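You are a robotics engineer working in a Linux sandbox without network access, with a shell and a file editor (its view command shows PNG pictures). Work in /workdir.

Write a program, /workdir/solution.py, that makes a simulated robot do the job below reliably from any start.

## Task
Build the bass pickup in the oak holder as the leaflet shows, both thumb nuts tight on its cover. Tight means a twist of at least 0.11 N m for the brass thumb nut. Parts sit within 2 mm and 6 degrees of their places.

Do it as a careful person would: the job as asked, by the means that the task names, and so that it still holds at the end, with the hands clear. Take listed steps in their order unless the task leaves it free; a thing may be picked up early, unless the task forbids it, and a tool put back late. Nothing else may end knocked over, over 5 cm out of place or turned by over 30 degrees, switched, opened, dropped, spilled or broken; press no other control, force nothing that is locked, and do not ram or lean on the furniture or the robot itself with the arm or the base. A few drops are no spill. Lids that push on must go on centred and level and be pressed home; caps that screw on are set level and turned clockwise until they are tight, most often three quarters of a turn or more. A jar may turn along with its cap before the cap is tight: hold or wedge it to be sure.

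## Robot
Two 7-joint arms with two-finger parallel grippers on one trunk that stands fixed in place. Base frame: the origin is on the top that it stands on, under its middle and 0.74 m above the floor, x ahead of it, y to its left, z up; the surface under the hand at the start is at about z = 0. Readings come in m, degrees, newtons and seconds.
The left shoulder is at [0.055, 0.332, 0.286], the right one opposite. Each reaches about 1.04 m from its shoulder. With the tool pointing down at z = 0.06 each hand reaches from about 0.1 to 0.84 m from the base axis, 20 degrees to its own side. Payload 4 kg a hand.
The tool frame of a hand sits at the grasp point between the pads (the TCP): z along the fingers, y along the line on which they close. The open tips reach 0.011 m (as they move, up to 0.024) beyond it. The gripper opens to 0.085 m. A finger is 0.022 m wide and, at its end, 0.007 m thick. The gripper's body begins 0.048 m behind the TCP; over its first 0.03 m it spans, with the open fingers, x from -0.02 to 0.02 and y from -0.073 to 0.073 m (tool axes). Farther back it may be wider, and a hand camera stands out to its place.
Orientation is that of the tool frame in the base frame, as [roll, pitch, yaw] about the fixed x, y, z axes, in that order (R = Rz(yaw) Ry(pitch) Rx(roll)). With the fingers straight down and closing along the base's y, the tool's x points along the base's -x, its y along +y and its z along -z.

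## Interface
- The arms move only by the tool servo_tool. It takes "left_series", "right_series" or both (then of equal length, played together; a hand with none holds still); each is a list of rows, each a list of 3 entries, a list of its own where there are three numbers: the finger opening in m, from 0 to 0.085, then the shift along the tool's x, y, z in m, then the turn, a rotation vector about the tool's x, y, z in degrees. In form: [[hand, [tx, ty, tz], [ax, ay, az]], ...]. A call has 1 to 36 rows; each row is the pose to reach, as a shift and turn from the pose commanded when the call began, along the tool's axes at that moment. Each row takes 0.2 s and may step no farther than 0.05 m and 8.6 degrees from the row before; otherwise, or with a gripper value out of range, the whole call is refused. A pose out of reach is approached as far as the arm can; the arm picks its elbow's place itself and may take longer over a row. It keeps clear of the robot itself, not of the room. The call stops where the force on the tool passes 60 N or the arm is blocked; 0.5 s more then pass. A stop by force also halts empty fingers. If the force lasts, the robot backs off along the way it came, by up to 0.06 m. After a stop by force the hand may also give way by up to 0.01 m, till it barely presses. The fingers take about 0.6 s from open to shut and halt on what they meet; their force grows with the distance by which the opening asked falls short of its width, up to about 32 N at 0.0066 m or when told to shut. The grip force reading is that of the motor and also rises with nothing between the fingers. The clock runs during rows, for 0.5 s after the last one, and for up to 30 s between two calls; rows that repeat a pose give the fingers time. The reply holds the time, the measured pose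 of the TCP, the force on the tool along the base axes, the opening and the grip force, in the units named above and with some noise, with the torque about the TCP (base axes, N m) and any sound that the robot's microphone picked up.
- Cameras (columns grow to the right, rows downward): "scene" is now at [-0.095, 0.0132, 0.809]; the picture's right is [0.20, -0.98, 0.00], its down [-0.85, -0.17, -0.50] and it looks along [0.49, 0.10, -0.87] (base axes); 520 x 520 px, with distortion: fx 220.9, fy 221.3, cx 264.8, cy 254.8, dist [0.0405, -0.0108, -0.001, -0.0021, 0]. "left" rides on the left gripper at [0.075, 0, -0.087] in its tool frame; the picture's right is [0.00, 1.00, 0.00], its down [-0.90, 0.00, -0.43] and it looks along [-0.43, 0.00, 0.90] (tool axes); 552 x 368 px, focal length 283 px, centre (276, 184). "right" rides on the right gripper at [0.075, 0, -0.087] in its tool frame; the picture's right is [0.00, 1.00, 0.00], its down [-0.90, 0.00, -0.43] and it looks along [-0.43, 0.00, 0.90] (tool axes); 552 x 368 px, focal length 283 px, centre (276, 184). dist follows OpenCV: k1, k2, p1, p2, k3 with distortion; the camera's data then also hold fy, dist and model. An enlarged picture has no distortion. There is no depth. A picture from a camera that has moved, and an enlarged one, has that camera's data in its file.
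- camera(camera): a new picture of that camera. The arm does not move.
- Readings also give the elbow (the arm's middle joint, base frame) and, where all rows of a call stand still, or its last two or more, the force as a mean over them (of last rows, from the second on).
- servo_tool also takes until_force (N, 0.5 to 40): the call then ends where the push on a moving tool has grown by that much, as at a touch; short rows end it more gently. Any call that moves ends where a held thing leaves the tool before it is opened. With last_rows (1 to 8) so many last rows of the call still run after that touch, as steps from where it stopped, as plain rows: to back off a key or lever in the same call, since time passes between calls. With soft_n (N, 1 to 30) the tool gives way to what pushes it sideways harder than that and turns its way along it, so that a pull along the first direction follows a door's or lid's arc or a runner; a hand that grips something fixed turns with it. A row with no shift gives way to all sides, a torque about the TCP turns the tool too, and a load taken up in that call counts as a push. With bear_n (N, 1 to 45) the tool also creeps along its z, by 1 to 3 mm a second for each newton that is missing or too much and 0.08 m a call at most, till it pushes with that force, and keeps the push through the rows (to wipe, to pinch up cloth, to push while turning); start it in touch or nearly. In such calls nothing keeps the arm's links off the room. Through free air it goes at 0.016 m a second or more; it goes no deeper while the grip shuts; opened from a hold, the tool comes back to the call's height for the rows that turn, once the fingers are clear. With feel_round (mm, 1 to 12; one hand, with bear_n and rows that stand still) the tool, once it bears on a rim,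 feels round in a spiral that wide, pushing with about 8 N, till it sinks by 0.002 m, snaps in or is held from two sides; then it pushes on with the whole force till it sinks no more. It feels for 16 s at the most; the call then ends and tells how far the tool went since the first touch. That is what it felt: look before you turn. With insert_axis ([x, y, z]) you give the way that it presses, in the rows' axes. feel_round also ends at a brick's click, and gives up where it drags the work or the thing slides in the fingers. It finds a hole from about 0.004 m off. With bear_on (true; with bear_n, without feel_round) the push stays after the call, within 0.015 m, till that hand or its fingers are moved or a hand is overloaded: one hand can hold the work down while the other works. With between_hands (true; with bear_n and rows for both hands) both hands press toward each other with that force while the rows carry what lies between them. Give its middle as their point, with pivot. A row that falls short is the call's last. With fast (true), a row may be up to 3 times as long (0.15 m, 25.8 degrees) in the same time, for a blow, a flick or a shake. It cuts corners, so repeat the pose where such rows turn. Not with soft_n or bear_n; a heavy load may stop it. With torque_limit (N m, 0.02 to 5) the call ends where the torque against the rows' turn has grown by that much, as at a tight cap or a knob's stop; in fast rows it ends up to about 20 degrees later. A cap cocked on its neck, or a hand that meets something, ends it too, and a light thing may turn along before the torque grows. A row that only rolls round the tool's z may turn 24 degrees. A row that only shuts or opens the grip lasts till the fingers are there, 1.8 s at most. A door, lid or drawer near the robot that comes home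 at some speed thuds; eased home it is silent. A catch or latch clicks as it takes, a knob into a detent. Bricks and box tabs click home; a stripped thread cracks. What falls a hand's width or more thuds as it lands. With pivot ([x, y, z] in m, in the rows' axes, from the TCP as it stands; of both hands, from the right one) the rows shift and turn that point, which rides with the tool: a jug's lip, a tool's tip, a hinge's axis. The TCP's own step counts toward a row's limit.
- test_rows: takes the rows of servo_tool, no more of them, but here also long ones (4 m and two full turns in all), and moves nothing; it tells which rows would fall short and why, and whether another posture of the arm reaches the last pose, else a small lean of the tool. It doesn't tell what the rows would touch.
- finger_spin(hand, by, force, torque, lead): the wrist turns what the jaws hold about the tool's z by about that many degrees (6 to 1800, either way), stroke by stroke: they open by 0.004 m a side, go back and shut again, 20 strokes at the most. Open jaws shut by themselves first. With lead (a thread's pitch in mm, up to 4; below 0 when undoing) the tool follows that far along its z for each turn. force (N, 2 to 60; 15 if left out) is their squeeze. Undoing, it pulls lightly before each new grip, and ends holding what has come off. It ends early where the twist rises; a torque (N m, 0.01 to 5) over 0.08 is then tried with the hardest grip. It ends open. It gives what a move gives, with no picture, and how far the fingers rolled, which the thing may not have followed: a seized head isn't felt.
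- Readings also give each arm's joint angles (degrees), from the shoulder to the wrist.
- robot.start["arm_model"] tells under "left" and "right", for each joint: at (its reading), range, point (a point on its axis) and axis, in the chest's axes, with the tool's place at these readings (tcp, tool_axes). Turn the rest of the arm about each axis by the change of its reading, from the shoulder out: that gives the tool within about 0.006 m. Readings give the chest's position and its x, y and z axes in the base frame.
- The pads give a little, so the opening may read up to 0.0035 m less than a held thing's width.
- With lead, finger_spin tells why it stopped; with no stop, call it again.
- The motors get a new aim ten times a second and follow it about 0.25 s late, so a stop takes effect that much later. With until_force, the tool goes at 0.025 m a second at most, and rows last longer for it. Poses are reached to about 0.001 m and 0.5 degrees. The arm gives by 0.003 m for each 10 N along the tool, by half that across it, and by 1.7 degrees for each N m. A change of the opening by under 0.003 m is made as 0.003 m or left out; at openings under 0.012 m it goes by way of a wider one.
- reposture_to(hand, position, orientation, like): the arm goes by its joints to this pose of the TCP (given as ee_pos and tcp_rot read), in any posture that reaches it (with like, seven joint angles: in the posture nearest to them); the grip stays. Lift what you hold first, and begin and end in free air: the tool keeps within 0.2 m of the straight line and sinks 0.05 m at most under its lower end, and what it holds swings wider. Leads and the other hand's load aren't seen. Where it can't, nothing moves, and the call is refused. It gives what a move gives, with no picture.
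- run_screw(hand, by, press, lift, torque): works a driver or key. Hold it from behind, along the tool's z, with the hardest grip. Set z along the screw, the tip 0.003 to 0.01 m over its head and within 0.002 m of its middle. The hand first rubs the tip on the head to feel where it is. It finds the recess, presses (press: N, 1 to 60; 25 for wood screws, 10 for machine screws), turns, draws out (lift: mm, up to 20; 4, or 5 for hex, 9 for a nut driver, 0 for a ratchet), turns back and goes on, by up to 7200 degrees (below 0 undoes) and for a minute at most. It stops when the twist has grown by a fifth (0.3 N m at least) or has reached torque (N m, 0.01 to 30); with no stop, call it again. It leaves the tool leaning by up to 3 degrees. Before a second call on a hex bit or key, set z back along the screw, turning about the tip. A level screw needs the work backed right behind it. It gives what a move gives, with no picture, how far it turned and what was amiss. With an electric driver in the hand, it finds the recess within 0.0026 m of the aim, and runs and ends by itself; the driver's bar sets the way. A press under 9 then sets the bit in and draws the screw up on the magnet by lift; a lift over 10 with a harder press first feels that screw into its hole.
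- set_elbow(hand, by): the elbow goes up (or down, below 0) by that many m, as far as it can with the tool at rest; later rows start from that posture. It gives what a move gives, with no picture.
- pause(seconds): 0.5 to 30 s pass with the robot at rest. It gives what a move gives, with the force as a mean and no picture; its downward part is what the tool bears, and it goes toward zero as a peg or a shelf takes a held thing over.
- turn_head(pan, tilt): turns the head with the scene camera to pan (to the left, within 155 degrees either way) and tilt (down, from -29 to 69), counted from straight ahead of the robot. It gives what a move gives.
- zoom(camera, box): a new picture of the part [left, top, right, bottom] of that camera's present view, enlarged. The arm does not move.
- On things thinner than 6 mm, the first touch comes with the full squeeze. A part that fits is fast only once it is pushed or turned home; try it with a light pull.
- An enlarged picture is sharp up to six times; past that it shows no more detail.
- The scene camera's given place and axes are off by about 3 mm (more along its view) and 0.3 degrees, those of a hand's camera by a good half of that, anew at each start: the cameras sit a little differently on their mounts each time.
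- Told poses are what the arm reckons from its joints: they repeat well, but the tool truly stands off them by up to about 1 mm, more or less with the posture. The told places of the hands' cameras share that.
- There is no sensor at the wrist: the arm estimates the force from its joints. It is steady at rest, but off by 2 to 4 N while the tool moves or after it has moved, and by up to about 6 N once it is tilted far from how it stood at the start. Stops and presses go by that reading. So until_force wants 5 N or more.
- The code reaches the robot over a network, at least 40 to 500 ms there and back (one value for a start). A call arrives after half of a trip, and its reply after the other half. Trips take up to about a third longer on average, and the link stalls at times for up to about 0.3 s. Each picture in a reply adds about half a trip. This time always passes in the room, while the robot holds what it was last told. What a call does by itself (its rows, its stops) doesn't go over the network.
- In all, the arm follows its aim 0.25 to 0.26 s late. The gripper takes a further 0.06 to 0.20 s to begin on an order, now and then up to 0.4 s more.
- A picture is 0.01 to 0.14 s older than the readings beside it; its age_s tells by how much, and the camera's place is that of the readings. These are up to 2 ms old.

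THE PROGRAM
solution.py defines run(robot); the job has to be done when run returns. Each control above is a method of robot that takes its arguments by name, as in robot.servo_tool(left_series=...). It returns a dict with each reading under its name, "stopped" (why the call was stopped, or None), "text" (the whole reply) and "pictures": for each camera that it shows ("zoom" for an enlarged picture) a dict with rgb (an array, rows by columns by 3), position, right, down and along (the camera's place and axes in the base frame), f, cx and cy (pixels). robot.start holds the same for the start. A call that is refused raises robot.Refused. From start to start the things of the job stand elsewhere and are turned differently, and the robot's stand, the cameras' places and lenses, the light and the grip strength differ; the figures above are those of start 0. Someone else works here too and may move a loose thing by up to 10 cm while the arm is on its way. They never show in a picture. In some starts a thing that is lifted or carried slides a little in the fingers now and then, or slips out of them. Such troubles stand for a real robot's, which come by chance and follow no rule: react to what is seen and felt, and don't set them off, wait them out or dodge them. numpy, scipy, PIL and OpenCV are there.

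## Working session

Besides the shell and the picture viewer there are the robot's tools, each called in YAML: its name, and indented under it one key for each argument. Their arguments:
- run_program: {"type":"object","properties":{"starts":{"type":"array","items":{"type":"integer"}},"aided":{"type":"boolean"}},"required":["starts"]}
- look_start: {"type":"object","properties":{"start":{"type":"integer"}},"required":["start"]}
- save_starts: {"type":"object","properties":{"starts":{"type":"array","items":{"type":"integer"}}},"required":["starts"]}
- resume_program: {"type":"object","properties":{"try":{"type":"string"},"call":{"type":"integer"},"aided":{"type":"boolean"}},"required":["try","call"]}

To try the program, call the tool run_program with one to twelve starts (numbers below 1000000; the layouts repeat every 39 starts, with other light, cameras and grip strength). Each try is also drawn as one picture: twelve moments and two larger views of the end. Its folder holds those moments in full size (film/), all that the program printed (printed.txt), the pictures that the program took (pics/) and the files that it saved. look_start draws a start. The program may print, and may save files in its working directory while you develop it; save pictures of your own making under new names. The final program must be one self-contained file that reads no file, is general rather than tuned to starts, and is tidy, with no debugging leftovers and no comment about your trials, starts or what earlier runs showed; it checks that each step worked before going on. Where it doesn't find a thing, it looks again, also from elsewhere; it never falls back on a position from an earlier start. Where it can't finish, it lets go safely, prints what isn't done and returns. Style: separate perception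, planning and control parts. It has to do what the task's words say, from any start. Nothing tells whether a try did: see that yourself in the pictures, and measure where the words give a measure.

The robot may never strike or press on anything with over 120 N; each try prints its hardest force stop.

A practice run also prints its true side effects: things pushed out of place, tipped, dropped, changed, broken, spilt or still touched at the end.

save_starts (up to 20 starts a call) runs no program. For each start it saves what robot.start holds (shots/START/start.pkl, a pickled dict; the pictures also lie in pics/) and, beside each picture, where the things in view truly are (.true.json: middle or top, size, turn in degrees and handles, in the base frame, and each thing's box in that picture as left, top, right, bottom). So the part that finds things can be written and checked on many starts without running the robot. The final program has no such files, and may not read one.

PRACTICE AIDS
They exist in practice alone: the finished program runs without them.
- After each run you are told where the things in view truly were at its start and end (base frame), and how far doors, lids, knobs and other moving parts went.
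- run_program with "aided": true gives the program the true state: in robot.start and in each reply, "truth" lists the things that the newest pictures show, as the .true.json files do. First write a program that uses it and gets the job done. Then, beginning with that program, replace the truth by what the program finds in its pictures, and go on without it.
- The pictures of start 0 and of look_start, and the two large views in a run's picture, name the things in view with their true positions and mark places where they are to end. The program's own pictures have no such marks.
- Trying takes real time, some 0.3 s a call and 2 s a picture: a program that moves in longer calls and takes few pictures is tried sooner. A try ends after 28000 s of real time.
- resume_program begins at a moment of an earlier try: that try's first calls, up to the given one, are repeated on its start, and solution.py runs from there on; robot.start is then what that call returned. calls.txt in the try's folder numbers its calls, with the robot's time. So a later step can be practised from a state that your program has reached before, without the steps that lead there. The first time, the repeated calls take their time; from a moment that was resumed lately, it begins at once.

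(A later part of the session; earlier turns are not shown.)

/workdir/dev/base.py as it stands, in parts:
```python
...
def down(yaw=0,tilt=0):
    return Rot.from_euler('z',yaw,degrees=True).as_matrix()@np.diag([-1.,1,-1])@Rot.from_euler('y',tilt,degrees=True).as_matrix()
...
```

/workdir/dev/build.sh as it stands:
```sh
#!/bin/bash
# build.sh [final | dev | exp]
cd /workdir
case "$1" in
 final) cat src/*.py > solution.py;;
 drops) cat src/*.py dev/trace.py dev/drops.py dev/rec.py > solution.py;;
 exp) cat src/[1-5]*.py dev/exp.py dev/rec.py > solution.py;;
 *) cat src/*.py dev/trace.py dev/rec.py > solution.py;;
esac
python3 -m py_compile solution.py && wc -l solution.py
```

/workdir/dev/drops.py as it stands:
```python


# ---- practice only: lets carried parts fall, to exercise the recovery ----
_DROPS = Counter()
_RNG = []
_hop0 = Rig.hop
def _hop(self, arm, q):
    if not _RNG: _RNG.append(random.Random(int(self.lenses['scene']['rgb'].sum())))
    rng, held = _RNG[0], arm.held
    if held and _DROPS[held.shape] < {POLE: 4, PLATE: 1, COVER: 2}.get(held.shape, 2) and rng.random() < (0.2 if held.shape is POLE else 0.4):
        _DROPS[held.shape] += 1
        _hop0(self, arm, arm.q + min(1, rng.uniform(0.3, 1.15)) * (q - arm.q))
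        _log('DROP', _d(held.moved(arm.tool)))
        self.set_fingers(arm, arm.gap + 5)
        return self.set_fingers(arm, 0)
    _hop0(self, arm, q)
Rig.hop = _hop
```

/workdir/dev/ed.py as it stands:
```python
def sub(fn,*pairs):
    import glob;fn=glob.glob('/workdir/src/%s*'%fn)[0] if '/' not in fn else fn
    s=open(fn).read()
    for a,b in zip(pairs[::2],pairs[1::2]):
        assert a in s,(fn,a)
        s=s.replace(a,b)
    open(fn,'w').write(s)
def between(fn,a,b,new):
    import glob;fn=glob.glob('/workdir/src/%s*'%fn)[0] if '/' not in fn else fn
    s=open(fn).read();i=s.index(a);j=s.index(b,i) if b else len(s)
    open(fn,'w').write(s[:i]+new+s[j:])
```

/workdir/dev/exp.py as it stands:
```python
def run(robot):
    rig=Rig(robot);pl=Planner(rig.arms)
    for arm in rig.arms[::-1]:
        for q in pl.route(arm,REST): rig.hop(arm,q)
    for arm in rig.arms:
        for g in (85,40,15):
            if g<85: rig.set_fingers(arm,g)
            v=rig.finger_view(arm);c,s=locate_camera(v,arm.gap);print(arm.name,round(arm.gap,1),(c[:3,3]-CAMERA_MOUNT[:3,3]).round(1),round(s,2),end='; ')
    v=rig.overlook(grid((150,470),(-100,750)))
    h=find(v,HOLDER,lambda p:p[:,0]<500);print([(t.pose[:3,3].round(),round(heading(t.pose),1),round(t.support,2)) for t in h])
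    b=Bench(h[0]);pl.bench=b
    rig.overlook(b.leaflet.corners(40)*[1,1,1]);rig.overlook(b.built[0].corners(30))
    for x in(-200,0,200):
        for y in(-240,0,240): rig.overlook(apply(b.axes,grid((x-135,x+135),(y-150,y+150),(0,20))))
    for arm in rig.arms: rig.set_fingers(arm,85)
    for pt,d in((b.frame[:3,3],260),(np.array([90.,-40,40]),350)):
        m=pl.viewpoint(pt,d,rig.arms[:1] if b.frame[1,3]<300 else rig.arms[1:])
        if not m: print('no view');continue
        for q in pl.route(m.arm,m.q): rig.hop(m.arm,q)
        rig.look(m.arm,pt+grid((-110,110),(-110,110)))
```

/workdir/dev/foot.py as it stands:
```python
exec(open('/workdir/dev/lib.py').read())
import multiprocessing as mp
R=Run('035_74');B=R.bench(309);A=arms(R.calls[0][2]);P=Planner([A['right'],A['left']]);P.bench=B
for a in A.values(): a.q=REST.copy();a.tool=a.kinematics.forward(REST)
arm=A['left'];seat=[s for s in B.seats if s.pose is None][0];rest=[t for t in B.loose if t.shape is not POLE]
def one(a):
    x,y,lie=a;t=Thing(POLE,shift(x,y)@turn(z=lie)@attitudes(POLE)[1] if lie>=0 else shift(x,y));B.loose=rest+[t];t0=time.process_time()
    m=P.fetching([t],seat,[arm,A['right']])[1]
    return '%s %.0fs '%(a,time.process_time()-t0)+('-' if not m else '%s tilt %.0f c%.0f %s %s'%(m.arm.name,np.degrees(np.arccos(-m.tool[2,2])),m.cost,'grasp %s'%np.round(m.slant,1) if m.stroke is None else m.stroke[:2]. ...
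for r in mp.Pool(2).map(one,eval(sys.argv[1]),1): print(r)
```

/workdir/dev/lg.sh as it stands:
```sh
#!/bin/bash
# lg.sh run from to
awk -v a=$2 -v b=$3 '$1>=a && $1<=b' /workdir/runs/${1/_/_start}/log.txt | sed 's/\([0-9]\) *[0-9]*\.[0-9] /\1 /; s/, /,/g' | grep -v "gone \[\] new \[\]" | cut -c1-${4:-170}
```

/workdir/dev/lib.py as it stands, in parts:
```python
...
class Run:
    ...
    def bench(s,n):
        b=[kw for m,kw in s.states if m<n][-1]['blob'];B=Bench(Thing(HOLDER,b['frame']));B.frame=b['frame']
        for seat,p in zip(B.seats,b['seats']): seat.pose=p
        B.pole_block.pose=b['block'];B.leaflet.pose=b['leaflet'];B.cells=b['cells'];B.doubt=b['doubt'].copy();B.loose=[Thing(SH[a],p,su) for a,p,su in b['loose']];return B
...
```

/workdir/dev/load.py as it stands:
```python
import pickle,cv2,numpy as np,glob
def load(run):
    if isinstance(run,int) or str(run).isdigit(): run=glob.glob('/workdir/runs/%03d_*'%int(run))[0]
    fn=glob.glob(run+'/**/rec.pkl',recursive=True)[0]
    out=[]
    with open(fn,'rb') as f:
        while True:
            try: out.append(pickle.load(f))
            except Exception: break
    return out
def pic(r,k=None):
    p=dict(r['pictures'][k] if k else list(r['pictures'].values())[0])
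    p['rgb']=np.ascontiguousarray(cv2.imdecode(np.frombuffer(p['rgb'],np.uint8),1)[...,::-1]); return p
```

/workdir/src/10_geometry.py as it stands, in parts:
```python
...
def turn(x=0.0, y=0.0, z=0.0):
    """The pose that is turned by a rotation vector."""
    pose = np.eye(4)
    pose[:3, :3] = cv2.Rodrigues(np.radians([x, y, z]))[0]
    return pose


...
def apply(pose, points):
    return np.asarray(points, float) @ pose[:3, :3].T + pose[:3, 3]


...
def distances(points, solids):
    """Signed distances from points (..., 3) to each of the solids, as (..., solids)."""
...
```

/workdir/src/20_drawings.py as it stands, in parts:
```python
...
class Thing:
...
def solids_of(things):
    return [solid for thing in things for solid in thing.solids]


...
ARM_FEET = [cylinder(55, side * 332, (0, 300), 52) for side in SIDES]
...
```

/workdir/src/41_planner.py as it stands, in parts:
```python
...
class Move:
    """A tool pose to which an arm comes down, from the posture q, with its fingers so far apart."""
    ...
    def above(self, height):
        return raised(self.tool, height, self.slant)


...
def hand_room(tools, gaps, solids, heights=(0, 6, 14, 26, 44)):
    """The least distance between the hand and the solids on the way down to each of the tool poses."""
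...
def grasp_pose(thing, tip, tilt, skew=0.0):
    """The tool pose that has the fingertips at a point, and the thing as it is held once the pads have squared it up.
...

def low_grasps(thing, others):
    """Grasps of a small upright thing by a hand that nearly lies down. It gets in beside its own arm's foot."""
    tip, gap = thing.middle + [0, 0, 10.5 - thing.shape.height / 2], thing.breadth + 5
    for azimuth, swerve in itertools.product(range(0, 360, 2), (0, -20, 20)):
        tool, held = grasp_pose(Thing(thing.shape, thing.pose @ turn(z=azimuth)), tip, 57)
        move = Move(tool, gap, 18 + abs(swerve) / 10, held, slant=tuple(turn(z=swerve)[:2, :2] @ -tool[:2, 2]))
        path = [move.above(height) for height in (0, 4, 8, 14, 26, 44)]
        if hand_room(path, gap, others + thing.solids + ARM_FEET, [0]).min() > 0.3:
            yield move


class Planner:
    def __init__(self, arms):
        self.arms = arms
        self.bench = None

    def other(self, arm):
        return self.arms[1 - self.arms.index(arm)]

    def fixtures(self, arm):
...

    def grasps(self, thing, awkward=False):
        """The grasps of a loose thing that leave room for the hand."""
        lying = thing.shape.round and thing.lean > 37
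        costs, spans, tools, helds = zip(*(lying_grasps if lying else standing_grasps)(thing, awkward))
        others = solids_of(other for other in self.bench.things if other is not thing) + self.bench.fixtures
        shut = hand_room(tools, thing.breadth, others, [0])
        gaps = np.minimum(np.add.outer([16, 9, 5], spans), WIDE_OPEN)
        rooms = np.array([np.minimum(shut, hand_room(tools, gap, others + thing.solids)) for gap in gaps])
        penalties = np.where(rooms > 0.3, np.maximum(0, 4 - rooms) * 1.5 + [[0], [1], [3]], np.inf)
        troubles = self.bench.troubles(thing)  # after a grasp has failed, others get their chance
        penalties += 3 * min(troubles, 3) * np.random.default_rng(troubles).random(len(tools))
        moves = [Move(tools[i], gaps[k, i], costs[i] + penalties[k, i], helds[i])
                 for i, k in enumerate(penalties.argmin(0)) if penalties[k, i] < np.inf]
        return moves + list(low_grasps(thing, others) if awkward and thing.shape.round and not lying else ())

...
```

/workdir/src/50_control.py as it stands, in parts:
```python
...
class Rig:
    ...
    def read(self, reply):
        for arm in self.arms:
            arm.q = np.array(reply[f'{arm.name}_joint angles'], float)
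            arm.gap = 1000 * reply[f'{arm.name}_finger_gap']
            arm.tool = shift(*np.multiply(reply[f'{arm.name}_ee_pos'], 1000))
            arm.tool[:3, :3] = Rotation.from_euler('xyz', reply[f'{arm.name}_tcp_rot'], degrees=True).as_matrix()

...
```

View /workdir/pics/s0.png

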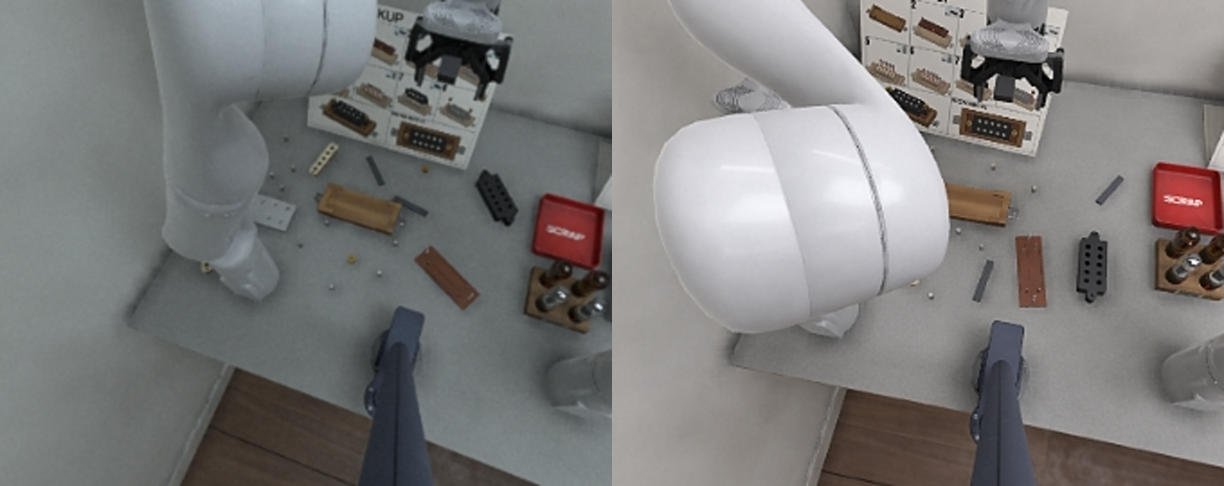

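```bash
cd /workdir && export OMP_NUM_THREADS=1 OPENBLAS_NUM_THREADS=1 && python3 - <<'EOF'
exec(open('/workdir/dev/ed.py').read())
between('41','def low_grasps(thing, others):','class Planner:','''def low_grasps(thing, others):
    """Grasps of a small upright thing by a hand that nearly lies down. It gets in beside its own arm's foot,
    and the farther it keeps from that the better."""
    tip, gap = thing.middle + [0, 0, 10.5 - thing.shape.height / 2], thing.breadth + 5
    for azimuth, swerve in itertools.product(range(0, 360, 2), (0, -20, 20)):
        tool, held = grasp_pose(Thing(thing.shape, thing.pose @ turn(z=azimuth)), tip, 57)
        cost = 18 + max(0, 90 - distances(apply(tool, [0, 0, -100]), ARM_FEET).min()) / 2 + abs(swerve) / 40
        move = Move(tool, gap, cost, held, slant=tuple(turn(z=swerve)[:2, :2] @ -tool[:2, 2]))
        path = [move.above(height) for height in (0, 4, 8, 14, 26, 44)]
        if hand_room(path, gap, others + thing.solids, [0]).min() > 0.3:
            yield move


''')
sub('41',"""    def grasps(self, thing, awkward=False):
""","""    def surroundings(self, thing):
        \"\"\"The solids that fingers which go for this thing must not touch.\"\"\"
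        return solids_of(other for other in self.bench.things if other is not thing) + self.bench.fixtures + ARM_FEET

    def grasps(self, thing, awkward=False):
""","""        others = solids_of(other for other in self.bench.things if other is not thing) + self.bench.fixtures
        shut =""","""        others = self.surroundings(thing)
        shut =""","""            others = solids_of(other for other in self.bench.things if other is not thing) + self.bench.fixtures
            if thing.on_studs""","""            others = self.surroundings(thing)
            if thing.on_studs""")
EOF
sed -n '/^def low_grasps/,/^class Planner/p' src/41_planner.py | head -20; sed -i "s/'%s tilt %.0f c%.0f %s %s'%(m.arm.name,/'%s az %.0f tilt %.0f c%.0f %s %s'%(m.arm.name,heading(m.tool)+180,/" dev/foot.py; python3 dev/foot.py "[(54,405,-1),(55.5,404.7,-1),(53,405.5,-1),(54.5,404,-1),(56,406,-1),(70,405,-1),(100,390,-1),(54,420,-1)]"
```

```text
def low_grasps(thing, others):
    """Grasps of a small upright thing by a hand that nearly lies down. It gets in beside its own arm's foot,
    and the farther it keeps from that the better."""
    tip, gap = thing.middle + [0, 0, 10.5 - thing.shape.height / 2], thing.breadth + 5
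    for azimuth, swerve in itertools.product(range(0, 360, 2), (0, -20, 20)):
        tool, held = grasp_pose(Thing(thing.shape, thing.pose @ turn(z=azimuth)), tip, 57)
        cost = 18 + max(0, 90 - distances(apply(tool, [0, 0, -100]), ARM_FEET).min()) / 2 + abs(swerve) / 40
        move = Move(tool, gap, cost, held, slant=tuple(turn(z=swerve)[:2, :2] @ -tool[:2, 2]))
        path = [move.above(height) for height in (0, 4, 8, 14, 26, 44)]
        if hand_room(path, gap, others + thing.solids, [0]).min() > 0.3:
            yield move


class Planner:
(54, 405, -1) 1s left az 16 tilt 57 c27 grasp [ 0.8 -0.1] [  18.   70.   67.  126.  -26.   77. -117.]
(55.5, 404.7, -1) 1s left az 16 tilt 57 c26 grasp [ 0.8 -0.1] [  18.   70.   67.  126.  -26.   77. -118.]
(53, 405.5, -1) 1s left az 16 tilt 57 c27 grasp [ 0.8 -0.1] [  18.   70.   67.  126.  -26.   77. -117.]
(54.5, 404, -1) 1s left az 16 tilt 57 c27 grasp [ 0.8 -0.1] [  14.   63.   59.  126.  -22.   73. -127.]
(56, 406, -1) 1s left az 14 tilt 57 c26 grasp [ 0.8 -0.1] [   4.   53.   39.  125.  -11.   67. -146.]
(70, 405, -1) 1s left az 12 tilt 57 c25 grasp [0.8 0.2] [  19.   70.   67.  123.  -25.   78. -117.]
(100, 390, -1) 1s left az 344 tilt 57 c25 grasp [ 0.8 -0.2] [  24.   50.   27.  123.   -3.   67. -157.]
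(54, 420, -1) 1s left az 8 tilt 57 c25 grasp [0.8 0.1] [  11.   58.   49.  125.  -13.   66. -135.]
```

```bash
cd /workdir && export OMP_NUM_THREADS=1 OPENBLAS_NUM_THREADS=1 && sed -i 's/max(0, 90 - distances(apply(tool/max(0, 100 - distances(apply(tool/' src/41_planner.py && python3 dev/foot.py "[(55.5,404.7,-1),(56,406,-1),(70,405,-1)]" && python3 dev/resume.py 040_113 322 "near pole 5" 16
```

```text
(55.5, 404.7, -1) 1s left az 16 tilt 57 c31 grasp [ 0.8 -0.1] [  18.   70.   67.  126.  -26.   77. -118.]
(56, 406, -1) 1s left az 16 tilt 57 c30 grasp [ 0.8 -0.1] [  18.   70.   67.  125.  -26.   77. -118.]
(70, 405, -1) 1s left az 14 tilt 57 c25 grasp [ 0.8 -0.1] [  21.   70.   67.  124.  -26.   79. -119.]
2400 solution.py
state at 322 near pole 5
```

resume_program:
  try: "040_start113"
  call: 322

```text
start 113: the program ran to its end; ended at 926 s after 86 calls; force stops 0; side effects: none; picture: runs/041_start113/film.png
truly, at the start (base frame, m): pickup base plate middle [0.372, -0.011, 0.019], turned -5.0 degrees; bar magnet middle [0.556, -0.119, 0.003], turned 142.0 degrees; wound coil middle [0.131, 0.195, 0.007], turned 144.0 degrees; bar magnet middle [0.188, 0.054, 0.003], turned 97.0 degrees; wound coil middle [0.37, 0.415, 0.007], turned -130.0 degrees; steel pole middle [0.248, 0.158, 0.01], turned 89.0 degrees; steel pole middle [0.218, 0.284, 0.01], turned 148.0 degrees; steel pole middle [0.577, 0.422, 0.01], turned -106.0 degrees; steel pole middle [0.258, 0.001, 0.01], turned -165.0 degrees; steel pole middle [0.248, 0.267, 0.01], turned 125.0 degrees; steel pole middle [0.264, 0.226, 0.01], turned 65.0 degrees; steel pole middle [0.364, 0.319, 0.01], turned 24.0 degrees; steel pole middle [0.415, 0.295, 0.01], turned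 -121.0 degrees; steel pole middle [0.333, 0.334, 0.01], turned 17.0 degrees; pickup cover middle [0.429, 0.176, 0.012], turned 98.0 degrees; brass thumb nut middle [0.102, 0.087, 0.006], turned -135.0 degrees
truly, at the end (base frame, m): pickup base plate middle [0.335, 0.177, 0.035], turned 90.0 degrees; wound coil middle [0.347, 0.176, 0.035], turned 90.0 degrees; bar magnet middle [0.347, 0.177, 0.024], turned 90.0 degrees; wound coil middle [0.322, 0.176, 0.035], turned 90.0 degrees; steel pole middle [0.347, 0.14, 0.037], turned 11.0 degrees; steel pole middle [0.322, 0.212, 0.037], turned 101.0 degrees; steel pole middle [0.322, 0.176, 0.037], turned 146.0 degrees; steel pole middle [0.323, 0.194, 0.037], turned 78.0 degrees; steel pole middle [0.347, 0.212, 0.037], turned -134.0 degrees; steel pole middle [0.322, 0.158, 0.037], turned 108.0 degrees; steel pole middle [0.322, 0.14, 0.037], turned 125.0 degrees; steel pole middle [0.347, 0.176, 0.037], turned -11.0 degrees; steel pole middle [0.347, 0.158, 0.037], turned -144.0 degrees; steel pole middle [0.347, 0.194, 0.037], turned 3.0 degrees; pickup cover middle [0.429, 0.176, 0.012], turned 98.0 degrees; brass thumb nut middle [0.102, 0.087, 0.006], turned -135.0 degrees
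undone ['cover', 'right thumb nut', 'left thumb nut'] ['11 the fingers did not get hold of the pole', '20 the fingers did not get hold of the pole', '29 the fingers did not get hold of the pole', '44 the fingers did not get hold of the pole']
real time 105 cpu 26
```

```bash
cd /workdir && export OMP_NUM_THREADS=1 OPENBLAS_NUM_THREADS=1 && dev/lg.sh 041_113 0 200 150 | grep "fetching\|lower\|SETB\|setting\|insert" | head -40;  python3 - <<'EOF'
exec(open('/workdir/dev/lib.py').read())
R=Run('041_113')
for n,(nm,kw,r) in R.calls.items():
    if nm=='servo_tool' and 'until_force' in kw and n<66:
        print(n,'gap %.1f'%(1000*r['left_finger_gap']),np.round(r['left_force'],1),np.round(r['left_joint angles']),'|',(r['stopped'] or '')[:40],' '.join(l for l in r['text'].split('\n') if 'reach' in l)[55:200], 'then gap %.1f'%(1000*R.calls[n+1][2].get('left_finger_gap',0)))
EOF
```

```text
   2 fetching [pole@[56.0,405.0,9.5] h-0 up1.00 s0.76,Move(left [75.5,410.6,23.7] tilt57 yaw-164 gap14 c30.9)]
   7 fetching [pole@[55.3,404.5,9.5] h0 up1.00 s0.93,Move(left [74.8,410.2,23.7] tilt57 yaw-164 gap14 c29.2)]
   9 lower 18.2 err [15.4 -1.1] z 41.9
  11 !! SETBACK near pole 5 the fingers did not get hold of the pole
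  14 fetching [pole@[55.5,404.8,9.5] h-0 up1.00 s0.79,Move(left [75.1,410.4,23.7] tilt57 yaw-164 gap14 c29.1)]
  16 fetching [pole@[55.2,404.7,9.5] h0 up1.00 s0.90,Move(left [74.7,410.4,23.7] tilt57 yaw-164 gap14 c29.1)]
  18 lower 15.8 err [13.2 -1. ] z 39.5
  20 !! SETBACK near pole 5 the fingers did not get hold of the pole
  23 fetching [pole@[55.2,404.9,9.5] h0 up1.00 s0.85,Move(left [74.7,410.5,23.7] tilt57 yaw-164 gap14 c29.2)]
  25 fetching [pole@[55.5,404.6,9.5] h0 up1.00 s0.86,Move(left [75.0,410.3,23.7] tilt57 yaw-164 gap14 c29.1)]
  27 lower 16.5 err [13.5 -0.7] z 40.2
  29 !! SETBACK near pole 5 the fingers did not get hold of the pole
  37 fetching [pole@[55.1,404.7,9.5] h-0 up1.00 s0.73,Move(left [74.7,410.3,23.7] tilt57 yaw-164 gap14 c30.7)]
  40 fetching [pole@[55.4,404.7,9.5] h0 up1.00 s0.90,Move(left [74.9,410.4,23.7] tilt57 yaw-164 gap14 c29.2)]
  42 lower 17.9 err [14.9 -0.8] z 41.6
  44 !! SETBACK near pole 5 the fingers did not get hold of the pole
  52 fetching [pole@[55.2,404.7,9.5] h-0 up1.00 s0.74,Move(left [74.8,410.3,23.7] tilt57 yaw-164 gap14 c31.6)]
  57 fetching [pole@[55.7,404.7,9.5] h0 up1.00 s0.92,Move(left [75.2,410.4,23.7] tilt57 yaw-164 gap14 c29.0)]
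  59 lower 0.3 err [-0.2 -0.1] z 24.0
  61 setting_down Move(left [383.6,378.9,23.7] tilt57 yaw120 gap21 c3.2)
  63 lower 2.0 err [0.1 0.5] z 23.7
  66 fetching [pole@[373.6,396.9,9.5] h120 up1.00 s1.00,Move(left [373.6,396.9,33.2] tilt0 yaw150 gap25 c4.7)]
  69 fetching [pole@[374.1,397.5,9.5] h0 up1.00 s0.91,Move(left [374.1,397.5,33.2] tilt0 yaw150 gap25 c3.7)]
  71 lower -0.1 err [-0.5 -0.2] z 33.1
  77 lower -0.2 err [-0.3  0.1] z 79.6
  80 lower 0.1 err [-0.4 -0. ] z 66.0
  80 insert near pole 5 True
9 gap 14.4 [-0.2 -1.9 -0.7] [  13.   76.   60.  131.  -34.   65. -112.] |  n: row 19 (row 19: the arm would meet the robot's body; short by 0.004 m and 0.0 degrees) then gap 14.4
18 gap 14.1 [ 0.1 -1.1  1.2] [  13.   77.   60.  132.  -35.   64. -112.] |  n: row 20 (row 20: the arm would meet the robot's body; short by 0.005 m and 0.0 degrees) then gap 14.1
27 gap 14.4 [-0.6 -1.1  1.1] [  13.   77.   60.  131.  -35.   65. -112.] |  n: row 20 (row 20: the arm would meet the robot's body; short by 0.006 m and 0.0 degrees) then gap 14.4
42 gap 14.7 [ 0.5 -2.   1.4] [  13.   76.   60.  131.  -35.   65. -112.] |  n: row 19 (row 19: the arm would meet the robot's body; short by 0.003 m and 0.0 degrees) then gap 14.7
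59 gap 14.1 [ 1.3 -1.5  0.9] [  11.   79.   58.  133.  -38.   61. -110.] |   then gap 9.6
63 gap 9.6 [-3.7  0.2  0.2] [  52.   74.   52.   98.  -10.   66. -122.] | stopped in row 19 (left hand): the force  then gap 21.3
```

```bash
cd /workdir && export OMP_NUM_THREADS=1 OPENBLAS_NUM_THREADS=1 && sed -i 's/itertools.product(range(0, 360, 2), (0, -20, 20))/itertools.product(range(360), (0, -12, 12))/' src/41_planner.py && python3 dev/foot.py "[(55.5,404.7,-1),(55.2,404.5,-1),(54.2,404.9,-1),(53.1,405.5,-1),(54,404,-1),(56,406,-1)]" && python3 dev/resume.py 040_113 322 "near pole 5" 16
```

```text
(55.5, 404.7, -1) 1s left az 15 tilt 57 c31 grasp [0.8 0. ] [  18.   70.   67.  125.  -26.   77. -117.]
(55.2, 404.5, -1) 1s left az 15 tilt 57 c32 grasp [0.8 0. ] [  18.   70.   67.  125.  -26.   77. -117.]
(54.2, 404.9, -1) 1s left az 15 tilt 57 c32 grasp [0.8 0. ] [  18.   70.   67.  125.  -26.   76. -117.]
(53.1, 405.5, -1) 1s left az 15 tilt 57 c32 grasp [0.8 0. ] [  18.   70.   67.  126.  -26.   76. -117.]
(54, 404, -1) 1s left az 15 tilt 57 c32 grasp [0.8 0. ] [  14.   63.   59.  125.  -21.   72. -126.]
(56, 406, -1) 1s left az 15 tilt 57 c31 grasp [0.8 0. ] [  18.   70.   67.  125.  -26.   77. -117.]
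2400 solution.py
state at 322 near pole 5
```

resume_program:
  try: "040_start113"
  call: 322

```text
start 113: the program ran to its end; ended at 809 s after 36 calls; force stops 0; side effects: none; picture: runs/042_start113/film.png
truly, at the start (base frame, m): pickup base plate middle [0.372, -0.011, 0.019], turned -5.0 degrees; bar magnet middle [0.556, -0.119, 0.003], turned 142.0 degrees; wound coil middle [0.131, 0.195, 0.007], turned 144.0 degrees; bar magnet middle [0.188, 0.054, 0.003], turned 97.0 degrees; wound coil middle [0.37, 0.415, 0.007], turned -130.0 degrees; steel pole middle [0.248, 0.158, 0.01], turned 89.0 degrees; steel pole middle [0.218, 0.284, 0.01], turned 148.0 degrees; steel pole middle [0.577, 0.422, 0.01], turned -106.0 degrees; steel pole middle [0.258, 0.001, 0.01], turned -165.0 degrees; steel pole middle [0.248, 0.267, 0.01], turned 125.0 degrees; steel pole middle [0.264, 0.226, 0.01], turned 65.0 degrees; steel pole middle [0.364, 0.319, 0.01], turned 24.0 degrees; steel pole middle [0.415, 0.295, 0.01], turned -121.0 degrees; steel pole middle [0.333, 0.334, 0.01], turned 17.0 degrees; pickup cover middle [0.429, 0.176, 0.012], turned 98.0 degrees; brass thumb nut middle [0.102, 0.087, 0.006], turned -135.0 degrees
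truly, at the end (base frame, m): pickup base plate middle [0.335, 0.177, 0.035], turned 90.0 degrees; wound coil middle [0.347, 0.176, 0.035], turned 90.0 degrees; wound coil middle [0.323, 0.176, 0.035], turned 90.0 degrees; steel pole middle [0.347, 0.14, 0.037], turned 11.0 degrees; steel pole middle [0.323, 0.212, 0.037], turned 101.0 degrees; steel pole middle [0.323, 0.176, 0.037], turned 146.0 degrees; steel pole middle [0.323, 0.194, 0.037], turned 78.0 degrees; steel pole middle [0.347, 0.212, 0.037], turned -134.0 degrees; steel pole middle [0.323, 0.158, 0.037], turned 108.0 degrees; steel pole middle [0.323, 0.14, 0.037], turned 125.0 degrees; steel pole middle [0.347, 0.176, 0.037], turned -11.0 degrees; steel pole middle [0.347, 0.158, 0.037], turned -144.0 degrees; steel pole middle [0.347, 0.194, 0.037], turned 3.0 degrees; pickup cover middle [0.429, 0.176, 0.012], turned 98.0 degrees; brass thumb nut middle [0.102, 0.087, 0.006], turned -135.0 degrees
undone ['cover', 'right thumb nut', 'left thumb nut'] []
real time 45 cpu 8
```

```bash
cd /workdir && dev/build.sh dev && awk 'length>120' src/*.py; cp -r src dev/src_043
```

```text
2400 solution.py
```

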